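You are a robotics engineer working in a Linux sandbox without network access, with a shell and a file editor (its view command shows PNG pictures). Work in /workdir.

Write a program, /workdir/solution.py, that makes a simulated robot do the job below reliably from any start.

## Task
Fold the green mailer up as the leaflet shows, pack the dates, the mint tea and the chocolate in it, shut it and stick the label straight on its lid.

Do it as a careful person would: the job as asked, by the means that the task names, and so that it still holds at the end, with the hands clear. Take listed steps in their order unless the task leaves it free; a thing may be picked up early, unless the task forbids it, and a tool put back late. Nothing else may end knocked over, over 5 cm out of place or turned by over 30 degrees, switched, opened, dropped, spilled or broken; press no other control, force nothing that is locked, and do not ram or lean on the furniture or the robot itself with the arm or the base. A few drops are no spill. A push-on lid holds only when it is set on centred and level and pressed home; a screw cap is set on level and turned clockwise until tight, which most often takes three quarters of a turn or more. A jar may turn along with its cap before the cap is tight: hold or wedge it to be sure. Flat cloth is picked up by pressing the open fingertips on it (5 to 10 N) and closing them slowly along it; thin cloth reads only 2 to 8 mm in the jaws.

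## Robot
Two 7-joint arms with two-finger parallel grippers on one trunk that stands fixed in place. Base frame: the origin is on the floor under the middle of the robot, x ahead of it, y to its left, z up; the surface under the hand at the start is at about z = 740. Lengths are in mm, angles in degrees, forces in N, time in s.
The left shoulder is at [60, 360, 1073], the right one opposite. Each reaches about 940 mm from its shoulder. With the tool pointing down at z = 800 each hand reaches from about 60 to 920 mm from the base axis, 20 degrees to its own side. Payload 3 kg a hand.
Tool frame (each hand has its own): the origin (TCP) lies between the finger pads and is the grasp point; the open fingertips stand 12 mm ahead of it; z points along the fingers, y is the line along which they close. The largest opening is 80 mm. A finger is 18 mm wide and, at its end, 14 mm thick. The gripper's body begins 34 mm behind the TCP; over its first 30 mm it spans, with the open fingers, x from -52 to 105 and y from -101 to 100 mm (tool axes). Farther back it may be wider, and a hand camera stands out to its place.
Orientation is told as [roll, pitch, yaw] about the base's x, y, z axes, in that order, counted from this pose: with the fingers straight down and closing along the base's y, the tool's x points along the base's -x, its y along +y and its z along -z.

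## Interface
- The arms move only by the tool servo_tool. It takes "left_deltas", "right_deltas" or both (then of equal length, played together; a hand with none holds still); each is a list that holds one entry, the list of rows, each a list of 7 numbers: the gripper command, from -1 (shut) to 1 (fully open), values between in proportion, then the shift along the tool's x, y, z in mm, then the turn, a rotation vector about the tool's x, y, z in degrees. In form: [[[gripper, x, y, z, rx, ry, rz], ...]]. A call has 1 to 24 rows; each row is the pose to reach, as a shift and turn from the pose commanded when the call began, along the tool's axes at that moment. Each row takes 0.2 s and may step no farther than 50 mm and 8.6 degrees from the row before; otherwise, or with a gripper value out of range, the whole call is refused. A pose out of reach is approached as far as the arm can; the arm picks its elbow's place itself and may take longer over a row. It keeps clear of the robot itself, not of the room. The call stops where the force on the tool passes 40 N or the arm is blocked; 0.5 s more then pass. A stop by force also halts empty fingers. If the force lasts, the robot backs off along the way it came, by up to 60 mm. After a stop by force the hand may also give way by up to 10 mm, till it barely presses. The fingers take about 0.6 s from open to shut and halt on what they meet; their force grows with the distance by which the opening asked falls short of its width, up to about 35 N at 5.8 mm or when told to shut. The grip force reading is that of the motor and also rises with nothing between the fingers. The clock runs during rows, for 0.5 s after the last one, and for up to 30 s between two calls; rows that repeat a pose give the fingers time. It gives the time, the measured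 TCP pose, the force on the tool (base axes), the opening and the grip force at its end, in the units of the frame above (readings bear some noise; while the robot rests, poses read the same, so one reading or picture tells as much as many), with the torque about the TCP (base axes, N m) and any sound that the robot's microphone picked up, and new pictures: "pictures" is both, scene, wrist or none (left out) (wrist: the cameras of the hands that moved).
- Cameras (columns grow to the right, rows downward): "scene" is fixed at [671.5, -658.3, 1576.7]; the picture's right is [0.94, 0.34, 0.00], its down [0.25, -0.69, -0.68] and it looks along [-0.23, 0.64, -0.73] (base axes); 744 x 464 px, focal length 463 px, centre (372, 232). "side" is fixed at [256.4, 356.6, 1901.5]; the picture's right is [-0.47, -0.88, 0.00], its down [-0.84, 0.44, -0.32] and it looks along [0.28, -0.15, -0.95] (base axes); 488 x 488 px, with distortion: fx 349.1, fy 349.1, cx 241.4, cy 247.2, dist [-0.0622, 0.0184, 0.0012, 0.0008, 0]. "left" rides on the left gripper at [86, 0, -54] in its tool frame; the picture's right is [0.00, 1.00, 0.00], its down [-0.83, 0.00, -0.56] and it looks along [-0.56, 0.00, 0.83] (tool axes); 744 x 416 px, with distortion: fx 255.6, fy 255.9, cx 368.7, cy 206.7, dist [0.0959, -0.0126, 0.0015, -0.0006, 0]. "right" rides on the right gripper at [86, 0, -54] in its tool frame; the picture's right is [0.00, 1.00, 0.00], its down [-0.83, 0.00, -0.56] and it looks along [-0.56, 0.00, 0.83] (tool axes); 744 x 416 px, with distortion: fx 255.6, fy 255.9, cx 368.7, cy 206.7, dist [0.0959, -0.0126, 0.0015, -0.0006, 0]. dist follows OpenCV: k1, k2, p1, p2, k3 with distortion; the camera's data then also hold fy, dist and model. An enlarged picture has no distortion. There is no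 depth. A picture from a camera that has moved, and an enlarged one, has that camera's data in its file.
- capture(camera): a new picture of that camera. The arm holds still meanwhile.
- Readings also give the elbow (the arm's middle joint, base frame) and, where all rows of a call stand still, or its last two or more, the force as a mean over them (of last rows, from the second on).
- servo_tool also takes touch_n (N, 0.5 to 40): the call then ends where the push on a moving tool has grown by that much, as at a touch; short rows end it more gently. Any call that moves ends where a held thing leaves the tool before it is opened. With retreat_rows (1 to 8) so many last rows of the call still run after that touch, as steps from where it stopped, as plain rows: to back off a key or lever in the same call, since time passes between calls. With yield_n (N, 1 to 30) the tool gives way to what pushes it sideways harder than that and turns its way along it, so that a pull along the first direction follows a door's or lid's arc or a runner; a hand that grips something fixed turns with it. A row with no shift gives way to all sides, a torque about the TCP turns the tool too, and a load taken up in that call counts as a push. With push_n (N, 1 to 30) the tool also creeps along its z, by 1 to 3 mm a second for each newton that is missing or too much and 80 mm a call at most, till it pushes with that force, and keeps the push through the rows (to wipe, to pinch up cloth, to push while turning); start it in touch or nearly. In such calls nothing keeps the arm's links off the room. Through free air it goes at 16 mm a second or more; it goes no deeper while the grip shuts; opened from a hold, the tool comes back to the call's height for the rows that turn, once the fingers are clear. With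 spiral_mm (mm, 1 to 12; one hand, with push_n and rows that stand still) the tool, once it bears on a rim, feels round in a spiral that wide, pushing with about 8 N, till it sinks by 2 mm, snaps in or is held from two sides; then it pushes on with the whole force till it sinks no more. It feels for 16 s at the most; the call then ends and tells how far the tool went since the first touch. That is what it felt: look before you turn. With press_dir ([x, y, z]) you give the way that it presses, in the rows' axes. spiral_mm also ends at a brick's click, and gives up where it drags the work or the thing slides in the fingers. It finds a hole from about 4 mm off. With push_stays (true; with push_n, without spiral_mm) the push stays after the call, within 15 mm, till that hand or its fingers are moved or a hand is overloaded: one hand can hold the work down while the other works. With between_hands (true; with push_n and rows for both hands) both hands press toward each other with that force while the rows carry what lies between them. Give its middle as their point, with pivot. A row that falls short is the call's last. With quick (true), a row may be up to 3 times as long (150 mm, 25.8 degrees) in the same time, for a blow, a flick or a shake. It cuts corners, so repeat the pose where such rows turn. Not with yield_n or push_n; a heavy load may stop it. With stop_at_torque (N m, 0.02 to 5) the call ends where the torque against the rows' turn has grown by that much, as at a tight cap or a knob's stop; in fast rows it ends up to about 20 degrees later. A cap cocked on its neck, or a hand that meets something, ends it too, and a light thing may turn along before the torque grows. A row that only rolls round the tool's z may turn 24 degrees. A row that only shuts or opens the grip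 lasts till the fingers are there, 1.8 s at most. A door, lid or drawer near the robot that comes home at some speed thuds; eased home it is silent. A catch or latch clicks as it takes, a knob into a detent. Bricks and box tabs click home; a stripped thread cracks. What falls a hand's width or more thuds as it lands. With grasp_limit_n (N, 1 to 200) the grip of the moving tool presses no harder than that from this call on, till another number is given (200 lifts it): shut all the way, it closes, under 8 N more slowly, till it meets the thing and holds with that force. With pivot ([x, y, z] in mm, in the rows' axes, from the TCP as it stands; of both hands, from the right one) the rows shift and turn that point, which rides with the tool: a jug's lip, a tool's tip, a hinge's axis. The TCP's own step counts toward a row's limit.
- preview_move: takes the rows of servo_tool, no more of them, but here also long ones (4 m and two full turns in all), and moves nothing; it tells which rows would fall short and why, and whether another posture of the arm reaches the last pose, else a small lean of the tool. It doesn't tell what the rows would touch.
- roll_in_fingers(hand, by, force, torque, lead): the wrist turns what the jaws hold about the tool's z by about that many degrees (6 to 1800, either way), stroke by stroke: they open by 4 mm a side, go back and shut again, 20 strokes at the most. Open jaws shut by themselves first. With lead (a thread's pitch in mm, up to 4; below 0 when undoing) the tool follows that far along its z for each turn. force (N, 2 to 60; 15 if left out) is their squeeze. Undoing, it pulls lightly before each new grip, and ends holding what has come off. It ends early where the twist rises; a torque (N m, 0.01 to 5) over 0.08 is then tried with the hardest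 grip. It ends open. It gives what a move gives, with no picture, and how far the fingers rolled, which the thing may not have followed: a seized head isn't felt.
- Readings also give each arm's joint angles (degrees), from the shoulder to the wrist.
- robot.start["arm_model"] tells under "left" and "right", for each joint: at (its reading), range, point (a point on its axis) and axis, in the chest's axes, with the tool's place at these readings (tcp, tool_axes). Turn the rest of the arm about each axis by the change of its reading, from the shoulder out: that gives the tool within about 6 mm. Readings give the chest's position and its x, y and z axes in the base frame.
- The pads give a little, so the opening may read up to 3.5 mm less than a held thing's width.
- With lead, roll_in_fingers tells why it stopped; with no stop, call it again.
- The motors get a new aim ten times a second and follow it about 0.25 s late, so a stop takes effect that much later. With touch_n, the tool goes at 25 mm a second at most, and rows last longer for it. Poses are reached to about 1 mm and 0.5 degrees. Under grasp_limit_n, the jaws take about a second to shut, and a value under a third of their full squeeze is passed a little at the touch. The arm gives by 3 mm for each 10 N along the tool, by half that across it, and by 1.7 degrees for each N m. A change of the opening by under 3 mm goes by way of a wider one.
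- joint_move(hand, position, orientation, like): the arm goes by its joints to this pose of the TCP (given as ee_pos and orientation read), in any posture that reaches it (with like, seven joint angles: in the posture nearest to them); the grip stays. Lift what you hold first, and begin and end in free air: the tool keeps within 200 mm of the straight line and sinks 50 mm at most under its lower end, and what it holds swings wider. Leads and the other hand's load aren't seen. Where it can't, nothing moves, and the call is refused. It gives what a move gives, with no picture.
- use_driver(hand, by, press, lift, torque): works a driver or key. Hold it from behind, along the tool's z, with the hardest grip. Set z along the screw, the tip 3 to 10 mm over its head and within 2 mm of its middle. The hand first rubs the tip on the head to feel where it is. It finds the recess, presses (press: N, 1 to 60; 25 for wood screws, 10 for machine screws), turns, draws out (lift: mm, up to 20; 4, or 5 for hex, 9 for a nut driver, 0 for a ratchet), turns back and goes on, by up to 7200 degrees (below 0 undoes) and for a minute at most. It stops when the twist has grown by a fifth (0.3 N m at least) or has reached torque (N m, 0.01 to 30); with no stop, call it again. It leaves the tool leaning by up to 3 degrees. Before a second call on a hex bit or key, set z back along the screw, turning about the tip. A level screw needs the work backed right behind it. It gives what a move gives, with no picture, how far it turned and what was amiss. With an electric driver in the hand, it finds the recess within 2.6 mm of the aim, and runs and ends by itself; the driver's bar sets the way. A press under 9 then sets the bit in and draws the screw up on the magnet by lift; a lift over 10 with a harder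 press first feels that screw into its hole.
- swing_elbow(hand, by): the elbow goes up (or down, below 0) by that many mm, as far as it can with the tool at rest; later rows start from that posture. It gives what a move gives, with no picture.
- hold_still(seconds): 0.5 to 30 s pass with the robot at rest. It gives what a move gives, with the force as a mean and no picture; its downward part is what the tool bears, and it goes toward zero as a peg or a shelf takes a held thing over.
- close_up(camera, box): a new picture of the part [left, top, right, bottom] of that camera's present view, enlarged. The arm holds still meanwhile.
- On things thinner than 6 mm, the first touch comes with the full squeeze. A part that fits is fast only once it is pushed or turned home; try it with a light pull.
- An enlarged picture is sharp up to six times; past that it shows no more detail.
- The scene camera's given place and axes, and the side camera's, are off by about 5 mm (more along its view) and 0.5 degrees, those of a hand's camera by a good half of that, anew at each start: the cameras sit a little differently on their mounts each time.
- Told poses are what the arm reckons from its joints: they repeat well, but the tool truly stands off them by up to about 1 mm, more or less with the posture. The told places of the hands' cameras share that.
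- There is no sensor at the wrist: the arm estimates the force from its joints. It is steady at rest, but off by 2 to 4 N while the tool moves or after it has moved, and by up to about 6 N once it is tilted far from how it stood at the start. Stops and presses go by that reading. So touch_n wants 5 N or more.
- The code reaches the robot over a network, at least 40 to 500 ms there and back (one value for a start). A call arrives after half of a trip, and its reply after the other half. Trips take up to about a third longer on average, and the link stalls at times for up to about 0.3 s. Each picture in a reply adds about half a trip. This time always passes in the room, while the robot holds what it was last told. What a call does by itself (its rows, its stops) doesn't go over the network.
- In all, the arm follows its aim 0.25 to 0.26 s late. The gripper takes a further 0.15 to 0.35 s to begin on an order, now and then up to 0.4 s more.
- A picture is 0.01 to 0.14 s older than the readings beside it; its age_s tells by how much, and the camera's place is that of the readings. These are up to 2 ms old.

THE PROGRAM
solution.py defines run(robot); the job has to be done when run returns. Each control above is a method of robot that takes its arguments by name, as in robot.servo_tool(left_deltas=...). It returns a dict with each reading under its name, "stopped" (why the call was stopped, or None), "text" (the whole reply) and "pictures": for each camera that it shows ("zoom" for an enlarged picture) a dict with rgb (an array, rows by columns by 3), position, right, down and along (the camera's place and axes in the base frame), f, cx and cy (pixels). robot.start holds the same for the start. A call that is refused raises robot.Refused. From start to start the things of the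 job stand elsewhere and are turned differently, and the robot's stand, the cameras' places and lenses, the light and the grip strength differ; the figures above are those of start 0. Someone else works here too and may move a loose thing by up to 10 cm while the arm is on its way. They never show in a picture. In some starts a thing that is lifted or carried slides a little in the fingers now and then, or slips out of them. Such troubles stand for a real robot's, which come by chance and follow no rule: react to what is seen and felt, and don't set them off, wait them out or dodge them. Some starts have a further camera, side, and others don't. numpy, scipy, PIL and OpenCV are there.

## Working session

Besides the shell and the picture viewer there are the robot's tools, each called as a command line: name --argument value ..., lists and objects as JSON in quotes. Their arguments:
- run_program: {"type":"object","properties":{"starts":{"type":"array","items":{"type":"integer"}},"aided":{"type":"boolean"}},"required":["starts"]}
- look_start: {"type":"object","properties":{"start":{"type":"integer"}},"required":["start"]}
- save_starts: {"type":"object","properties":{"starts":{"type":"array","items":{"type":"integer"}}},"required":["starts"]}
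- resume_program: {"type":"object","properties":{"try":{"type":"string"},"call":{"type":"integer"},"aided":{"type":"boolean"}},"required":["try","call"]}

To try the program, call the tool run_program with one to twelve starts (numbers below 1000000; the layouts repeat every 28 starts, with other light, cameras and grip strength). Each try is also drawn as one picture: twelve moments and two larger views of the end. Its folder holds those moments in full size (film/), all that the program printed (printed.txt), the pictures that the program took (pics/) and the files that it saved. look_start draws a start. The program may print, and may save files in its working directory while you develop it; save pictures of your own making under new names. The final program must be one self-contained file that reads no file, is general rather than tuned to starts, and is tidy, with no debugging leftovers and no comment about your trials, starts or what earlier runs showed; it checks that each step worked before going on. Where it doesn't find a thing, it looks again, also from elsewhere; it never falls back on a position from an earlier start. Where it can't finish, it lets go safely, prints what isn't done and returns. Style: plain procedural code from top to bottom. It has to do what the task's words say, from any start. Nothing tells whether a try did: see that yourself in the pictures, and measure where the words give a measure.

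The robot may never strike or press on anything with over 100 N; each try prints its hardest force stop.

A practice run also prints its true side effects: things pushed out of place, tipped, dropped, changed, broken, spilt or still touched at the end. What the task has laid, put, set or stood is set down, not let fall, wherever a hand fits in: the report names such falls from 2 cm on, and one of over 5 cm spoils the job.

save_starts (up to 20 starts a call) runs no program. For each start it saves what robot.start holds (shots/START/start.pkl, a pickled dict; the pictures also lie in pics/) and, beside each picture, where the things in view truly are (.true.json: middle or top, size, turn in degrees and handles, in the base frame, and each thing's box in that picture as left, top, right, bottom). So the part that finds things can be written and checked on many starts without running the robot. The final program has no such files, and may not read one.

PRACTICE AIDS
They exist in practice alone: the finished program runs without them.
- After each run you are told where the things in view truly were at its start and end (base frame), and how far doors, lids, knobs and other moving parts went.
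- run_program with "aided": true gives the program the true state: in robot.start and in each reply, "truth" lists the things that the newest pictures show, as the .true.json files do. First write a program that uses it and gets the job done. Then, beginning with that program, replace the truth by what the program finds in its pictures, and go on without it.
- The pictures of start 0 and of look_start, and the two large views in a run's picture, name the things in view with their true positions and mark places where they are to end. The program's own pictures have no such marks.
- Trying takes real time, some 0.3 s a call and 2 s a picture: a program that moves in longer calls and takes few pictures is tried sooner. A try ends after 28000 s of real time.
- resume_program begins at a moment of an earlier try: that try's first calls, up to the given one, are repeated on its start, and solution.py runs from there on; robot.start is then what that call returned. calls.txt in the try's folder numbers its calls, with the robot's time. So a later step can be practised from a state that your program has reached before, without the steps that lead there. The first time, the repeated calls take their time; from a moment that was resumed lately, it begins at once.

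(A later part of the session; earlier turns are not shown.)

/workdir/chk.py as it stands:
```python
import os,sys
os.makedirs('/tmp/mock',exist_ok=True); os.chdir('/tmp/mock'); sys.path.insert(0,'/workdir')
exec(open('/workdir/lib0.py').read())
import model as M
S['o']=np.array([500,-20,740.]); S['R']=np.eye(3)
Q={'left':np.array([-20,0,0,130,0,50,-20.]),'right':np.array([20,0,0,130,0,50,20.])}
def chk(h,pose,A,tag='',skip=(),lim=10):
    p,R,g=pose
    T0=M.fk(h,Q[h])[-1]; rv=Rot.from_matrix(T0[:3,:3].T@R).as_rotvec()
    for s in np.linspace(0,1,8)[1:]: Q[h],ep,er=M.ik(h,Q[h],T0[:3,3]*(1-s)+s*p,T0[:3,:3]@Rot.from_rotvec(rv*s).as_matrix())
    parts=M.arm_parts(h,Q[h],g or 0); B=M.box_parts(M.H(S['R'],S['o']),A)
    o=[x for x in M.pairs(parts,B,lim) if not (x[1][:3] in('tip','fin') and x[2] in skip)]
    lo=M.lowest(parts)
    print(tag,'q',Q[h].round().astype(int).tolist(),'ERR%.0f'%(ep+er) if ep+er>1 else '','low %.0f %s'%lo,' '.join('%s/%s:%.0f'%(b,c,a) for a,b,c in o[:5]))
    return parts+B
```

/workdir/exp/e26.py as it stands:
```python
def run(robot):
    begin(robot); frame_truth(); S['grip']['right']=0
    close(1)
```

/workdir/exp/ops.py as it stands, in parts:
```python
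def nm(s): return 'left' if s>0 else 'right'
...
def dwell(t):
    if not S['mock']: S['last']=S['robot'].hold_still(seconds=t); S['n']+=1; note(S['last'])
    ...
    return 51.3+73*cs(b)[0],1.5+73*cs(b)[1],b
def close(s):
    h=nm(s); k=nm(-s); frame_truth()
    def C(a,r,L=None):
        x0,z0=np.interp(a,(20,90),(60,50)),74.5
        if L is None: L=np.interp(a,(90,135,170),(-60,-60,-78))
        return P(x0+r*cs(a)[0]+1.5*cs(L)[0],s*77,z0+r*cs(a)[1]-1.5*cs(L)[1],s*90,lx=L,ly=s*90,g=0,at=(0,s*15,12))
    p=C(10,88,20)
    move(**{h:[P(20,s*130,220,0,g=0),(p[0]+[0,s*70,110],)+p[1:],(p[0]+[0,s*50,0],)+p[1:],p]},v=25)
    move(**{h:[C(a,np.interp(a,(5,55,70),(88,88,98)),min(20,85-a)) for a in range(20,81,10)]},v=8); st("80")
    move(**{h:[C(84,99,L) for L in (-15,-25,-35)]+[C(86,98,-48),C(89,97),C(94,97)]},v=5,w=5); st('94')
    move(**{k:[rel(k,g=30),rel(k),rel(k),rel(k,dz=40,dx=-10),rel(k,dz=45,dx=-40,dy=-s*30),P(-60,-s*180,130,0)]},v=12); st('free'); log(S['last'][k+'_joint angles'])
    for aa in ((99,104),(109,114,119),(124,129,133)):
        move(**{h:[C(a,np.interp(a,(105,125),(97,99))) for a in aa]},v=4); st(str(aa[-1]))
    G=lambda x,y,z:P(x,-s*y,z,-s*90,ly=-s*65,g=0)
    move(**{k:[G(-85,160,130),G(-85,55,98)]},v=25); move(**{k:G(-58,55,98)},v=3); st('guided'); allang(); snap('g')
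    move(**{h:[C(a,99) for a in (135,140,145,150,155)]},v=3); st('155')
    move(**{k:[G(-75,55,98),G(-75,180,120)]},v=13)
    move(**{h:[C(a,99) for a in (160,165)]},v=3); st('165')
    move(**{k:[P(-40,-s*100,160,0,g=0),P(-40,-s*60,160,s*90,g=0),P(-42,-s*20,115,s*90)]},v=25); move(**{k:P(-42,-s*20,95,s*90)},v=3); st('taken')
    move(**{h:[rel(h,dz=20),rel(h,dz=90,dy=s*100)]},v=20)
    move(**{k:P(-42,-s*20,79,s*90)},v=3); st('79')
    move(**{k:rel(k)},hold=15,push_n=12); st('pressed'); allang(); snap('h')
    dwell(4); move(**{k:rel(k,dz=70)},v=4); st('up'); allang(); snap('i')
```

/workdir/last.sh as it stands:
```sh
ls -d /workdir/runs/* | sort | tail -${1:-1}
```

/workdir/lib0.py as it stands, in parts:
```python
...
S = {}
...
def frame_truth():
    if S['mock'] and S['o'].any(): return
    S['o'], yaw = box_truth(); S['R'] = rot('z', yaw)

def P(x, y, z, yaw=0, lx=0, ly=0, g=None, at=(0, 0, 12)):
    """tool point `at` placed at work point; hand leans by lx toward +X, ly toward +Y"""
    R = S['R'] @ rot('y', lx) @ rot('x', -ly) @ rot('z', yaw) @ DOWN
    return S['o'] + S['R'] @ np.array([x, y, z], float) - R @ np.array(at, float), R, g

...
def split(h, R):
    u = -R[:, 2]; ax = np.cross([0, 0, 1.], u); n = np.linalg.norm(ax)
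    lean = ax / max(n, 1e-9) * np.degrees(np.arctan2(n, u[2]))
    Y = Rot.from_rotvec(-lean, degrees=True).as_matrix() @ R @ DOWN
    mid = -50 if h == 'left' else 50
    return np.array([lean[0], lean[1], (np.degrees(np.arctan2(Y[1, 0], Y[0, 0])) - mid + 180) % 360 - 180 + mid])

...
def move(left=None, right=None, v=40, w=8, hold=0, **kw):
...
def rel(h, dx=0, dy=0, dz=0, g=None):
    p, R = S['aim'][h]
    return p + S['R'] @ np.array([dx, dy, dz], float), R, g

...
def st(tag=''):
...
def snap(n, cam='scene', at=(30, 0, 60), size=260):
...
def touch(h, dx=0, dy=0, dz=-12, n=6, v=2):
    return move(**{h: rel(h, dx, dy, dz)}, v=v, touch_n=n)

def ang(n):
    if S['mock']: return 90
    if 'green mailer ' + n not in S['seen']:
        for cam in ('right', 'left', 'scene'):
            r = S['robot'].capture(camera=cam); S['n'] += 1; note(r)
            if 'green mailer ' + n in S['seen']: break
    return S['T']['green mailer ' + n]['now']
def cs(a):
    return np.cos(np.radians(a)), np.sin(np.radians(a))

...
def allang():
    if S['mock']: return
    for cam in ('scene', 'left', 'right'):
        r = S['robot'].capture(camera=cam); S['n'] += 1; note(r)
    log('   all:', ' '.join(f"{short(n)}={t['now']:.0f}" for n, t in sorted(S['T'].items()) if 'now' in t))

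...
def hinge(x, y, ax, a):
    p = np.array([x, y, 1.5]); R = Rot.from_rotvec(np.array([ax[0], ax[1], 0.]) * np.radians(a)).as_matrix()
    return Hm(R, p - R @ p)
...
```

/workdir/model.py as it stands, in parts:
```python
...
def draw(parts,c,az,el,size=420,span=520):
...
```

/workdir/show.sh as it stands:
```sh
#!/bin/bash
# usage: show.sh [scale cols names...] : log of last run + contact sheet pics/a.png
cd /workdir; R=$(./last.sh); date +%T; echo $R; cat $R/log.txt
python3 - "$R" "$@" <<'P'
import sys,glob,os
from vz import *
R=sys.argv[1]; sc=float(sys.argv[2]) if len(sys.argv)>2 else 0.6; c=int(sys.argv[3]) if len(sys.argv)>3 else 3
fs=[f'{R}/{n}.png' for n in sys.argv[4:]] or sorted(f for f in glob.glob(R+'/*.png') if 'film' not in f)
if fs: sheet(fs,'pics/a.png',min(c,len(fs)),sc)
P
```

resume_program --try "045_start5" --call 275 --aided true

```text
start 5: the program ran to its end; ended at 806 s after 34 calls; force stops 0; side effects: parcel dates broken; picture: runs/046_start5/film.png
truly, at the start (base frame, mm): green mailer middle [445.0, 16.0, 741.0], turned -88.0 degrees; dates middle [592.0, 603.0, 757.0], turned -13.0 degrees; green mailer inside top [449.0, 16.0, 743.0], turned -88.0 degrees; mint tea middle [573.0, 520.0, 757.0], turned -13.0 degrees; chocolate middle [553.0, 438.0, 757.0], turned -13.0 degrees; label middle [482.0, -319.0, 815.0], turned -104.0 degrees; green mailer back wall middle [533.0, 19.0, 741.0], turned to -0.0 degrees (shut 90.0, open 0.0); green mailer lid middle [619.0, 22.0, 741.0], turned to -0.0 degrees (shut 90.0, open 0.0); green mailer right back ear middle [535.0, -104.0, 741.0], turned to 0.0 degrees (shut 90.0, open 0.0); green mailer right lid wing middle [622.0, -97.0, 741.0], turned to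 0.0 degrees (shut 90.0, open 0.0); green mailer left back ear middle [527.0, 142.0, 741.0], turned to 0.0 degrees (shut 90.0, open 0.0); green mailer right outer wall middle [449.0, -124.0, 741.0], turned to -0.0 degrees (shut 90.0, open 0.0); green mailer left lid wing middle [614.0, 141.0, 741.0], turned to 0.0 degrees (shut 90.0, open 0.0); green mailer front wall middle [357.0, 13.0, 741.0], turned to -0.0 degrees (shut 90.0, open 0.0); green mailer left outer wall middle [440.0, 156.0, 741.0], turned to -0.0 degrees (shut 90.0, open 0.0); green mailer tuck flap middle [702.0, 25.0, 741.0], turned to -0.0 degrees (shut 90.0, open 0.0)
truly, at the end (base frame, mm): green mailer middle [449.0, 48.0, 741.0], turned -78.0 degrees; dates middle [453.0, 52.0, 751.0], turned 102.0 degrees; mint tea middle [457.0, 48.0, 783.0], turned 100.0 degrees; chocolate middle [455.0, 49.0, 767.0], turned 101.0 degrees; label middle [482.0, -320.0, 815.0], turned -104.0 degrees; green mailer tuck flap middle [398.0, 37.0, 855.0], turned to 81.3 degrees (shut 90.0, open 0.0); green mailer lid middle [460.0, 50.0, 846.0], turned to 49.8 degrees (shut 90.0, open 0.0); green mailer right lid wing middle [464.0, -43.0, 825.0], turned to 89.7 degrees (shut 90.0, open 0.0); green mailer front wall middle [399.0, 37.0, 778.0], turned to 91.0 degrees (shut 90.0, open 0.0); green mailer right wall top middle [470.0, -50.0, 815.0], turned to 83.9 degrees (shut 90.0, open 0.0); green mailer left lid wing middle [425.0, 137.0, 825.0], turned to 89.1 degrees (shut 90.0, open 0.0); green mailer right front ear middle [442.0, -56.0, 776.0], turned to 89.5 degrees (shut 90.0, open 0.0); green mailer right inner wall middle [469.0, -47.0, 780.0], turned to 95.5 degrees (shut 90.0, open 0.0); green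 mailer left wall top middle [428.0, 146.0, 815.0], turned to 86.2 degrees (shut 90.0, open 0.0); green mailer right outer wall middle [471.0, -54.0, 778.0], turned to 89.7 degrees (shut 90.0, open 0.0); green mailer back wall middle [499.0, 58.0, 778.0], turned to 91.0 degrees (shut 90.0, open 0.0)
truly, parts that move: green mailer back wall turns from 90 (shut) to 0 (open) degrees: -0 at the start, -0 to 91.1 on the way, 91 at the end; green mailer lid turns from 90 (shut) to 0 (open) degrees: -0 at the start, -57.9 to 85.8 on the way, 49.8 at the end; green mailer right back ear turns from 90 (shut) to 0 (open) degrees: 0 at the start, 0 to 89.5 on the way, 89.5 at the end; green mailer right lid wing turns from 90 (shut) to 0 (open) degrees: 0 at the start, 0 to 97.2 on the way, 89.7 at the end; green mailer left back ear turns from 90 (shut) to 0 (open) degrees: 0 at the start, 0 to 89.5 on the way, 89.5 at the end; green mailer right outer wall turns from 90 (shut) to 0 (open) degrees: -0 at the start, -0 to 90 on the way, 89.7 at the end; green mailer left lid wing turns from 90 (shut) to 0 (open) degrees: 0 at the start, 0 to 89.1 on the way, 89.1 at the end; green mailer front wall turns from 90 (shut) to 0 (open) degrees: -0 at the start, -0 to 91.1 on the way, 91 at the end
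```

```bash
cd /workdir && ./show.sh 0.8 3
```

```text
14:59:47
/workdir/runs/046_start5
[3] 80 t=740 L[85.4,77.1,169.4] F[3,1,0] g0 R[-29.2,-99.4,50.2] F[0,-6,2] g9 box[0,1,2] y-90 t0 BW=89 FW=88 LLW=89 L=-10 RBE=90 RFE=90 RIW=95 RLW=89 ROW=90 RWT=85 TF=100
[4] 94 t=744 L[54.3,79.4,187.3] F[9,4,5] g0 R[-29.9,-99.1,50.3] F[-4,-2,-1] g10 box[-5,2,2] y-87 t0 BW=91 L=-6
[5] free t=749 L[51.9,77.7,186.4] F[0,3,4] g0 R[-59.5,-179.0,129.6] F[0,-4,2] g30 box[-10,-3,1] y-84 t0 LBE=90 LOW=89 LWT=86 L=-10 RWT=84
[80.7, -5.2, -48.4, 156.4, -8.8, 27.5, 40.1]
[6] 104 t=751 L[35.5,76.3,187.0] F[1,0,14] g0 L=-1
[7] 119 t=753 L[10.1,76.8,175.5] F[3,0,5] g0 box[-5,-1,1] y-86 t0 LIW=93 L=22
[8] 133 t=756 L[-9.3,77.3,161.8] F[1,0,4] g0 LFE=89 L=37
[10] guided t=764 R[-58.0,-54.8,96.0] F[0,-5,0] g0 box[-1,5,1] y-80 t0 RLW=91 TF=104
   all: BW=91 FW=88 LBE=90 LFE=89 LIW=93 LLW=89 LOW=90 LWT=86 L=36 RBE=90 RFE=89 RIW=96 RLW=91 ROW=90 RWT=84 TF=104
[16] 155 t=770 L[-33.8,76.7,132.5] F[2,0,5] g0 R[-57.8,-54.8,96.1] F[3,-7,0] g0 box[0,6,1] y-78 t0 L=59 TF=97
[18] 165 t=775 L[-41.2,76.8,116.4] F[1,0,4] g0 R[-75.2,-179.9,119.0] F[1,-4,0] g0 box[-1,6,1] y-78 t0 L=70 TF=87
[21] taken t=785 L[-41.2,77.4,116.3] F[0,0,1] g0 R[-41.9,-20.0,93.5] F[1,-2,4] g0 box[-1,7,1] y-78 t0 L=79 TF=74
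[23] 79 t=790 L[-41.0,177.0,206.2] F[1,1,1] g0 R[-42.6,-19.9,81.5] F[-4,-2,13] g0 FW=91 L=86 TF=58
[24] pressed t=794 TF=56
   all: BW=91 FW=91 LBE=90 LFE=90 LIW=93 LLW=89 LOW=90 LWT=86 L=86 RBE=90 RFE=90 RIW=96 RLW=90 ROW=90 RWT=84 TF=56
[30] up t=804 R[-42.0,-20.8,147.4] F[0,-1,0] g0 L=50 RLW=90 TF=81
   all: BW=91 FW=91 LBE=90 LFE=90 LIW=93 LLW=89 LOW=90 LWT=86 L=50 RBE=90 RFE=90 RIW=96 RLW=90 ROW=90 RWT=84 TF=81
```

View /workdir/pics/a.png

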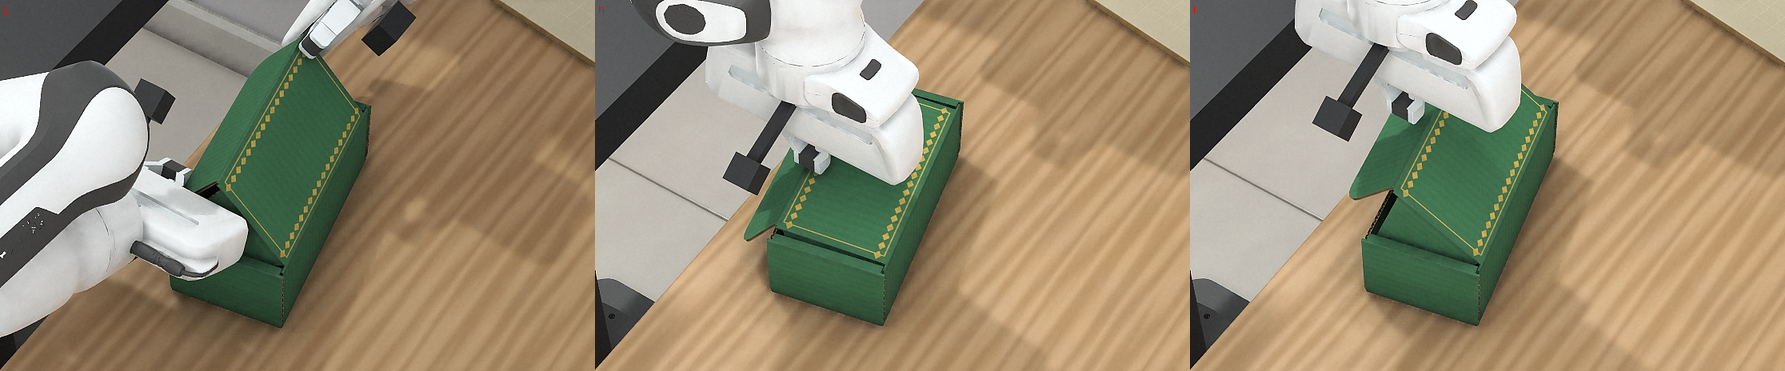

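```bash
cd /workdir
python3 - <<'E'
s=open('exp/ops.py').read()
i=s.index('def close(s):')
s=s[:i]+'''def U(a): return np.array(cs(a))
def roof(s,a,d,L,g,y=62,ly=90):
    """rear pad's lower edge on the lid, d short of the apex"""
    p=np.array([np.interp(a,(20,80),(60,50)),74.5])+(99.3-d)*U(a)+1.5*U(a-90)
    return P(p[0],s*y,p[1],s*90,lx=L,ly=s*ly,g=g,at=(-8.8,-s*g/2,12))
def vee(s,a,d,e,tf,**kw):
    w=-d*U(a)+1.5*U(a-90)-e*U(a+tf)-1.5*U(a+tf-90)
    return roof(s,a,d,-np.degrees(np.arctan2(w[1],w[0])),np.hypot(*w),**kw)
def close(s):
    h=nm(s); k=nm(-s); frame_truth()
    p=roof(s,10,22,88,80,125)
    move(**{h:[P(20,s*130,220,0,g=80),P(100,s*135,200,s*90,lx=20,ly=s*90),p]},v=25)
    move(**{h:roof(s,10,22,88,80)},v=13); st('in'); snap('a')
    move(**{h:[roof(s,a,d,L,80) for a,d,L in ((20,24,88),(30,28,86),(40,34,82),(50,40,76),(60,46,66))]},v=8); st("60"); snap('b')
    move(**{h:[vee(s,a,50,50,t) for a,t in ((65,88),(70,97),(74,105),(78,112),(82,116),(85,116))]},v=5,hold=3); st('85'); snap('c')
    move(**{k:[rel(k,g=30),rel(k),rel(k),rel(k,dz=40,dx=-18),rel(k,dz=45,dx=-50,dy=-s*30),P(-70,-s*180,130,0),P(-70,-s*230,130,0)]},v=12); st('free')
    for aa in ((90,95,100,105),(110,115,120,125),(130,135,140),(145,150)):
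        move(**{h:[vee(s,a,np.interp(a,(110,140),(50,60)),np.interp(a,(135,150),(50,38)),116) for a in aa]},v=4); st(str(aa[-1]))
    snap('g')
    move(**{h:[roof(s,a,56,L,80,ly=l) for a,L,l in ((152,-5,88),(154,0,86),(160,0,83),(166,0,80),(172,0,78),(177,0,78))]},v=3); st('177')
    move(**{k:[P(-40,-s*100,160,0,g=0),P(-40,-s*60,160,s*90,g=0),P(-38,-s*20,115,s*90)]},v=25); move(**{k:P(-38,-s*20,90,s*90)},v=4); touch(k,dz=-20); st('taken')
    move(**{h:[rel(h,dz=20),rel(h,dz=90,dy=s*100)]},v=20)
    move(**{k:rel(k)},hold=15,push_n=12); st('pressed'); allang(); snap('h')
    dwell(4); move(**{k:rel(k,dz=70)},v=4); st('up'); allang(); snap('i')
'''
open('exp/ops.py','w').write(s)
E
cat lib0.py exp/ops.py exp/e26.py > solution.py; python3 mock.py 045:4
cat > /tmp/c.py <<'E'
exec(open('/workdir/chk.py').read()); exec(open('/workdir/exp/ops.py').read())
S['o']=np.array([450,40,740.])
def A(a,tf):
    bw=np.interp(a,(20,80),(83,91))
    return dict(FW=88,BW=bw,L=a-bw,TF=tf,**{k+n:90 for k in 'LR' for n in ('FE','BE','LW','OW','WT','IW')})
ims=[]
chk('left',P(100,135,200,90,lx=20,ly=90,g=80),A(25,100))
for p,a,t in ((roof(1,10,22,88,80),25,100),(roof(1,50,40,76,80),50,100),(vee(1,85,50,50,116),85,116),(vee(1,140,60,46,116),140,116),(vee(1,150,60,38,116),150,116),(roof(1,177,56,0,80,ly=78),177,92)):
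    ims.append(M.draw(chk('left',p,A(a,t),str(a),lim=6),S['o']+[60,0,110],90,0,300,360))
Image.fromarray(np.hstack(ims)).save('/workdir/pics/a.png')
E
python3 /tmp/c.py
```

```text
3 line [401, 386]  SHORT((10.5), 'left', 15) limit(0, 'left', 'j7') {'l': [-71, 92, 69, 122, 9, 39, -209]}
4 line [401, 387]  limit(1, 'left', 'j2') {'l': [-65, 98, 71, 122, 3, 31, -205]}
5 line [401, 388]  SHORT((22.1), 'left', 12) limit(0, 'left', 'j2') {'l': [-77, 99, 69, 138, -17, 26, -209]}
6 line [401, 389]  SHORT((94.2), 'left', 8) limit(0, 'left', 'j2') {'l': [-75, 92, 68, 143, 10, 23, -141]}
9 line [401, 390]  limit(0, 'right', 'j7') {'r': [63, -11, -39, 163, -15, 27, 39]}
calls 21 time 74
 q [-15, 25, 11, 129, 84, 88, 47]  low 145 blk 
25 q [-9, 41, 14, 116, 88, 81, 112]  low 25 body 
50 q [-12, 31, 17, 128, 90, 81, 98]  low 57 body tip-/L:-0
85 q [-13, 29, 18, 136, 91, 81, 53]  low 70 body tip+/TF:0 tip-/L:-0
140 q [-13, 33, 18, 141, 91, 80, 1]  low 53 blk tip+/TF:0 tip-/L:-0 fin-/L:6
150 q [-13, 34, 18, 141, 91, 80, -2]  low 46 blk tip+/TF:0 tip-/L:-0 body/LOW:4 fin-/L:5 body/LWT:5
177 q [-9, 27, 19, 146, 95, 69, 8]  low 48 blk tip-/L:0 fin-/L:4
```

View /workdir/pics/a.png

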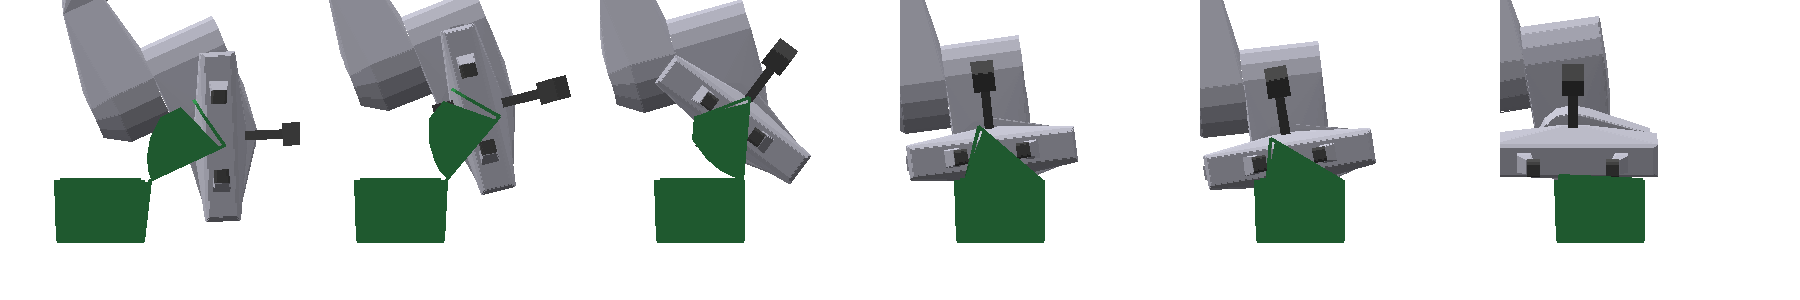

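```bash
cd /workdir && sed -i "s/    mid = -50 if h == 'left' else 50/    mid = (np.linalg.norm(lean) * 0.9 - 50) * (1 if h == 'left' else -1)/" lib0.py && sed -i "s/roof(s,10,22,88,80/roof(s,10,20,78,80/; s/((20,24,88),(30,28,86),(40,34,82),(50,40,76),(60,46,66))/((20,20,78),(30,24,78),(40,32,78),(50,40,74),(60,46,66))/; s/g,y=62,ly=90/g,y=66,ly=90/" exp/ops.py && cat lib0.py exp/ops.py exp/e26.py > solution.py; python3 mock.py 045:4
```

```text
6 line [401, 390]  limit(0, 'right', 'j7') {'r': [63, -11, -39, 163, -15, 27, 39]}
calls 18 time 57
```

resume_program --try "045_start5" --call 275 --aided true

```text
start 5: the program ran to its end; ended at 795 s after 32 calls; force stops 2, the hardest at 43 N; side effects: parcel dates broken; picture: runs/047_start5/film.png
truly, at the start (base frame, mm): green mailer middle [445.0, 16.0, 741.0], turned -88.0 degrees; dates middle [592.0, 603.0, 757.0], turned -13.0 degrees; green mailer inside top [449.0, 16.0, 743.0], turned -88.0 degrees; mint tea middle [573.0, 520.0, 757.0], turned -13.0 degrees; chocolate middle [553.0, 438.0, 757.0], turned -13.0 degrees; label middle [482.0, -319.0, 815.0], turned -104.0 degrees; green mailer back wall middle [533.0, 19.0, 741.0], turned to -0.0 degrees (shut 90.0, open 0.0); green mailer lid middle [619.0, 22.0, 741.0], turned to -0.0 degrees (shut 90.0, open 0.0); green mailer right back ear middle [535.0, -104.0, 741.0], turned to 0.0 degrees (shut 90.0, open 0.0); green mailer right lid wing middle [622.0, -97.0, 741.0], turned to 0.0 degrees (shut 90.0, open 0.0); green mailer left back ear middle [527.0, 142.0, 741.0], turned to 0.0 degrees (shut 90.0, open 0.0); green mailer right outer wall middle [449.0, -124.0, 741.0], turned to -0.0 degrees (shut 90.0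, open 0.0); green mailer left lid wing middle [614.0, 141.0, 741.0], turned to 0.0 degrees (shut 90.0, open 0.0); green mailer front wall middle [357.0, 13.0, 741.0], turned to -0.0 degrees (shut 90.0, open 0.0); green mailer left outer wall middle [440.0, 156.0, 741.0], turned to -0.0 degrees (shut 90.0, open 0.0); green mailer tuck flap middle [702.0, 25.0, 741.0], turned to -0.0 degrees (shut 90.0, open 0.0)
truly, at the end (base frame, mm): green mailer middle [416.0, 50.0, 741.0], turned -79.0 degrees; dates middle [420.0, 55.0, 751.0], turned 101.0 degrees; green mailer inside top [420.0, 51.0, 743.0], turned -79.0 degrees; mint tea middle [422.0, 51.0, 783.0], turned 100.0 degrees; chocolate middle [421.0, 52.0, 767.0], turned 101.0 degrees; label middle [482.0, -320.0, 815.0], turned -104.0 degrees; green mailer tuck flap middle [444.0, 56.0, 911.0], turned to 101.0 degrees (shut 90.0, open 0.0); green mailer left lid wing middle [428.0, 146.0, 866.0], turned to 89.3 degrees (shut 90.0, open 0.0); green mailer right lid wing middle [461.0, -35.0, 866.0], turned to 89.2 degrees (shut 90.0, open 0.0); green mailer lid middle [471.0, 61.0, 864.0], turned to -7.3 degrees (shut 90.0, open 0.0); green mailer left wall top middle [398.0, 149.0, 815.0], turned to 85.8 degrees (shut 90.0, open 0.0); green mailer right wall top middle [434.0, -48.0, 815.0], turned to 83.8 degrees (shut 90.0, open 0.0); green mailer left outer wall middle [397.0, 152.0, 778.0], turned to 89.6 degrees (shut 90.0, open 0.0); green mailer left inner wall middle [398.0, 145.0, 779.0], turned to 93.6 degrees (shut 90.0, open 0.0); green mailer left front ear middle [368.0, 143.0, 777.0], turned to 89.4 degrees (shut 90.0, open 0.0); green mailer right inner wall middle [434.0, -44.0, 780.0],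 turned to 95.6 degrees (shut 90.0, open 0.0)
truly, parts that move: green mailer back wall turns from 90 (shut) to 0 (open) degrees: -0 at the start, -0 to 91.1 on the way, 91 at the end; green mailer lid turns from 90 (shut) to 0 (open) degrees: -0 at the start, -57.9 to 19.2 on the way, -7.3 at the end; green mailer right back ear turns from 90 (shut) to 0 (open) degrees: 0 at the start, 0 to 89.5 on the way, 89.5 at the end; green mailer right lid wing turns from 90 (shut) to 0 (open) degrees: 0 at the start, 0 to 89.6 on the way, 89.2 at the end; green mailer left back ear turns from 90 (shut) to 0 (open) degrees: 0 at the start, 0 to 89.5 on the way, 89.5 at the end; green mailer right outer wall turns from 90 (shut) to 0 (open) degrees: -0 at the start, -0 to 89.7 on the way, 89.7 at the end; green mailer left lid wing turns from 90 (shut) to 0 (open) degrees: 0 at the start, 0 to 91.8 on the way, 89.3 at the end; green mailer front wall turns from 90 (shut) to 0 (open) degrees: -0 at the start, -0 to 88 on the way, 88 at the end
```

```bash
cd /workdir && ./show.sh 0.7 3
```

```text
15:16:13
/workdir/runs/047_start5
[3] in t=737 L[138.9,65.8,127.9] F[0,2,1] g80 R[-29.3,-99.9,50.3] F[2,-3,1] g9 box[1,0,2] y-90 t0 BW=83 FW=88 LLW=89 L=-57 RBE=89 RFE=89 RIW=95 ROW=90 RWT=85 TF=100
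[6] 60 t=741 L[73.5,66.0,160.4] F[3,1,0] g80 box[0,0,2] y-90 t0 BW=90 L=-32 RLW=89
[8] 85 t=746 L[39.6,66.4,147.3] F[1,1,1] g54 box[0,1,2] y-89 t0 BW=91 LOW=89 LWT=86 L=-8 TF=118
[10] free t=752 R[-69.3,-229.8,129.4] F[2,-3,3] g30 box[-3,2,1] y-88 t0 LBE=90 LFE=89 LIW=94 L=-12 RWT=84
[11] 105 t=754 L[14.5,66.0,139.1] F[1,0,3] g55 box[-7,1,1] y-87 t0 L=3 TF=124
[12] 125 t=757 L[-3.0,66.1,121.3] F[2,1,1] g58 box[-9,2,1] y-88 t0 LLW=86 L=19 TF=128
[13] 140 t=760 L[-9.3,66.0,106.9] F[2,0,2] g59 box[-16,1,1] y-86 t0 LLW=84 TF=130
[14] 150 t=761 L[-12.6,66.2,99.7] F[3,2,3] g58 box[-22,0,1] y-84 t0 L=12 TF=101
[16] 177 t=766 L[-32.6,64.3,86.8] F[2,1,2] g80 R[-69.5,-229.7,129.5] F[-1,-3,2] g30 box[-32,-2,1] y-80 t0 L=5
   ! 18 stopped in row 1 (right hand): the force on the tool passed its limit at 40 N (the readings are from after the
   ! 19 stopped in row 6 (right hand): the force on the tool passed its limit at 43 N (the readings are from after the
[20] taken t=776 L[-32.1,67.4,87.0] F[1,2,1] g80 R[-28.5,-21.6,124.2] F[1,-2,2] g0 box[-34,9,1] y-80 t0 LLW=89 L=-1 TF=146
[22] pressed t=783 L[-33.4,167.8,176.1] F[-1,-1,1] g80 R[-28.0,-21.0,123.2] F[0,-4,12] g0 box[-34,9,2] y-79 t0
   all: BW=91 FW=88 LBE=90 LFE=89 LIW=94 LLW=89 LOW=90 LWT=86 L=-1 RBE=90 RFE=89 RIW=96 RLW=89 ROW=90 RWT=84 TF=147
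[28] up t=793 R[-28.1,-21.8,189.1] F[0,-5,-1] g0 L=-7 TF=101
   all: BW=91 FW=88 LBE=90 LFE=89 LIW=94 LLW=89 LOW=90 LWT=86 L=-7 RBE=90 RFE=89 RIW=96 RLW=89 ROW=89 RWT=84 TF=101
```

View /workdir/pics/a.png

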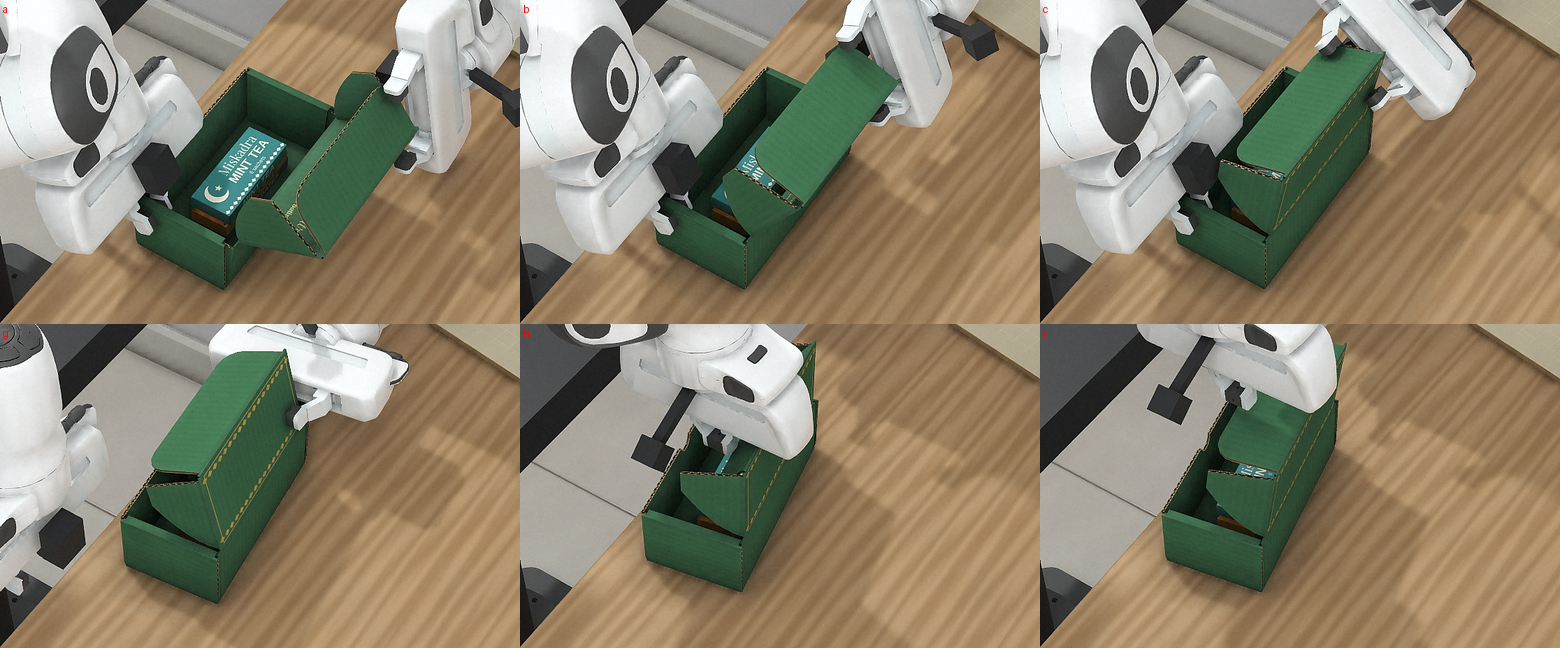

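```bash
cd /workdir && python3 - <<'E'
s=open('exp/ops.py').read()
i=s.index('def close(s):')
s=s[:i]+'''def close(s):
    h=nm(s); k=nm(-s); frame_truth()
    p=roof(s,10,20,78,80,125)
    move(**{h:[P(20,s*130,220,0,g=80),P(100,s*135,200,s*90,lx=20,ly=s*90),p]},v=25)
    move(**{h:roof(s,10,20,78,80)},v=13); st('in')
    move(**{h:[roof(s,a,d,L,g) for a,d,L,g in ((20,20,78,80),(30,20,78,80),(40,20,78,70),(50,20,74,55),(60,20,66,40))]},v=8); st("60")
    move(**{h:[vee(s,a,19,19,t) for a,t in ((65,80),(70,95),(74,105),(78,115),(82,122),(85,126))]},v=5,hold=3); st('85'); snap('c')
    move(**{k:[rel(k,g=30),rel(k),rel(k),rel(k,dz=40,dx=-18),rel(k,dz=45,dx=-50,dy=-s*30),P(-70,-s*180,130,0),P(-70,-s*230,130,0)]},v=12); st('free')
    I=np.interp
    for aa in ((90,95),(100,105),(110,115),(118,121,124),(127,130,133),(136,140),(145,150)):
        move(**{h:[vee(s,a,I(a,(112,136),(19,55)),I(a,(112,136,150),(19,46,36)),I(a,(108,124),(126,116))) for a in aa]},v=3); st(str(aa[-1]))
    snap('g')
    if ang('lid')<50: return
    move(**{h:[roof(s,a,54,L,80,ly=l) for a,L,l in ((152,-5,88),(154,0,86),(160,0,83),(166,0,80),(172,0,78),(177,0,78))]},v=3); st('177')
    move(**{k:[P(-40,-s*100,160,0,g=0),P(-40,-s*60,160,s*90,g=0),P(-38,-s*20,115,s*90)]},v=25); move(**{k:P(-38,-s*20,90,s*90)},v=4); touch(k,dz=-20); st('taken')
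    move(**{h:[rel(h,dz=20),rel(h,dz=90,dy=s*100)]},v=20)
    move(**{k:rel(k)},hold=15,push_n=12); st('pressed'); allang(); snap('h')
    dwell(4); move(**{k:rel(k,dz=70)},v=4); st('up'); allang(); snap('i')
'''
open('exp/ops.py','w').write(s)
E
cat lib0.py exp/ops.py exp/e26.py > solution.py; python3 mock.py 045:4
```

```text
6 line [403, 390]  limit(0, 'right', 'j7') {'r': [63, -11, -39, 163, -15, 27, 39]}
calls 21 time 63
```

resume_program --try "045_start5" --call 275 --aided true

```text
start 5: the program ran to its end; ended at 768 s after 16 calls; force stops 0; side effects: parcel dates broken; parcel lid is still touched; parcel left dust is still touched; parcel left side is still touched; picture: runs/048_start5/film.png
truly, at the start (base frame, mm): green mailer middle [445.0, 16.0, 741.0], turned -88.0 degrees; dates middle [592.0, 603.0, 757.0], turned -13.0 degrees; green mailer inside top [449.0, 16.0, 743.0], turned -88.0 degrees; mint tea middle [573.0, 520.0, 757.0], turned -13.0 degrees; chocolate middle [553.0, 438.0, 757.0], turned -13.0 degrees; label middle [482.0, -319.0, 815.0], turned -104.0 degrees; green mailer back wall middle [533.0, 19.0, 741.0], turned to -0.0 degrees (shut 90.0, open 0.0); green mailer lid middle [619.0, 22.0, 741.0], turned to -0.0 degrees (shut 90.0, open 0.0); green mailer right back ear middle [535.0, -104.0, 741.0], turned to 0.0 degrees (shut 90.0, open 0.0); green mailer right lid wing middle [622.0, -97.0, 741.0], turned to 0.0 degrees (shut 90.0, open 0.0); green mailer left back ear middle [527.0, 142.0, 741.0], turned to 0.0 degrees (shut 90.0, open 0.0); green mailer right outer wall middle [449.0, -124.0, 741.0], turned to -0.0 degrees (shut 90.0, open 0.0); green mailer left lid wing middle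 [614.0, 141.0, 741.0], turned to 0.0 degrees (shut 90.0, open 0.0); green mailer front wall middle [357.0, 13.0, 741.0], turned to -0.0 degrees (shut 90.0, open 0.0); green mailer left outer wall middle [440.0, 156.0, 741.0], turned to -0.0 degrees (shut 90.0, open 0.0); green mailer tuck flap middle [702.0, 25.0, 741.0], turned to -0.0 degrees (shut 90.0, open 0.0)
truly, at the end (base frame, mm): green mailer middle [412.0, 47.0, 741.0], turned -94.0 degrees; dates middle [419.0, 49.0, 751.0], turned 87.0 degrees; green mailer inside top [416.0, 47.0, 743.0], turned -94.0 degrees; mint tea middle [421.0, 44.0, 783.0], turned 88.0 degrees; chocolate middle [421.0, 46.0, 767.0], turned 88.0 degrees; label middle [482.0, -320.0, 815.0], turned -104.0 degrees; green mailer left lid wing middle [430.0, 138.0, 855.0], turned to 89.5 degrees (shut 90.0, open 0.0); green mailer left wall top middle [419.0, 147.0, 814.0], turned to 92.2 degrees (shut 90.0, open 0.0); green mailer left inner wall middle [418.0, 143.0, 779.0], turned to 87.3 degrees (shut 90.0, open 0.0); green mailer left back ear middle [447.0, 145.0, 776.0], turned to 89.5 degrees (shut 90.0, open 0.0); green mailer left outer wall middle [419.0, 150.0, 778.0], turned to 89.9 degrees (shut 90.0, open 0.0); green mailer lid middle [450.0, 45.0, 863.0], turned to 14.1 degrees (shut 90.0, open 0.0); green mailer left front ear middle [389.0, 149.0, 777.0], turned to 89.5 degrees (shut 90.0, open 0.0); green mailer tuck flap middle [407.0, 47.0, 896.0], turned to 100.4 degrees (shut 90.0, open 0.0); green mailer back wall middle [463.0, 44.0, 778.0], turned to 90.9 degrees (shut 90.0, open 0.0); green mailer front wall middle [360.0, 50.0, 778.0], turned to 88.0 degrees (shut 90.0, open 0.0)
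truly, parts that move: green mailer back wall turns from 90 (shut) to 0 (open) degrees: -0 at the start, -0 to 91.1 on the way, 90.9 at the end; green mailer lid turns from 90 (shut) to 0 (open) degrees: -0 at the start, -57.9 to 23.5 on the way, 14.1 at the end; green mailer right back ear turns from 90 (shut) to 0 (open) degrees: 0 at the start, 0 to 89.5 on the way, 89.5 at the end; green mailer right lid wing turns from 90 (shut) to 0 (open) degrees: 0 at the start, 0 to 89.6 on the way, 89.2 at the end; green mailer left back ear turns from 90 (shut) to 0 (open) degrees: 0 at the start, 0 to 89.5 on the way, 89.5 at the end; green mailer right outer wall turns from 90 (shut) to 0 (open) degrees: -0 at the start, -0 to 89.7 on the way, 89.7 at the end; green mailer left lid wing turns from 90 (shut) to 0 (open) degrees: 0 at the start, 0 to 89.6 on the way, 89.5 at the end; green mailer front wall turns from 90 (shut) to 0 (open) degrees: -0 at the start, -0 to 88 on the way, 88 at the end
```

```bash
cd /workdir && ./show.sh 0.6 4
```

```text
15:20:32
/workdir/runs/048_start5
[3] in t=737 L[138.9,65.8,127.9] F[0,2,1] g80 R[-29.3,-99.9,50.3] F[2,-3,1] g9 box[1,0,2] y-90 t0 BW=83 FW=88 LLW=89 L=-57 RBE=89 RFE=89 RIW=95 ROW=90 RWT=85 TF=100
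[4] 60 t=740 L[94.4,66.1,164.3] F[4,1,1] g40 R[-29.1,-99.8,50.1] F[-2,-3,-1] g9 box[0,0,2] y-90 t0 BW=88 L=-29 RLW=89
[5] 85 t=744 L[54.5,65.9,168.0] F[2,-1,1] g23 box[-1,1,2] y-89 t0 BW=91 L=-8 TF=120
[8] free t=751 L[54.8,65.8,167.7] F[0,2,4] g20 R[-69.6,-230.3,129.9] F[2,-1,2] g30 box[-9,1,1] y-89 t0 LBE=90 LFE=89 LIW=94 LOW=90 LWT=86 L=-13 TF=125
[9] 95 t=753 L[39.3,66.1,167.0] F[4,1,6] g20 L=-4 TF=129
[10] 105 t=755 L[22.5,65.9,163.7] F[2,1,2] g20 L=6 TF=133
[11] 115 t=758 L[7.8,66.0,154.8] F[0,2,3] g25 box[-10,1,1] y-89 t0 L=15
[12] 124 t=760 L[-2.3,66.4,137.6] F[2,1,2] g40 L=22 TF=128
[13] 133 t=763 L[-8.6,65.8,121.1] F[1,1,11] g55 box[-14,2,1] y-90 t0 LIW=87 LLW=86 LWT=93 L=24
[14] 140 t=765 L[-11.3,66.1,109.4] F[2,0,2] g56 box[-22,1,1] y-87 t0 LLW=84 LWT=92 L=16 TF=101
   ! 15 stopped in row 4 (left hand): the held thing left the tool; the commanded pose is now the measured one
[15] 150 t=767 L[-15.5,66.4,102.3] F[0,1,2] g53 box[-38,6,1] y-94 t0 LLW=90 L=14
```

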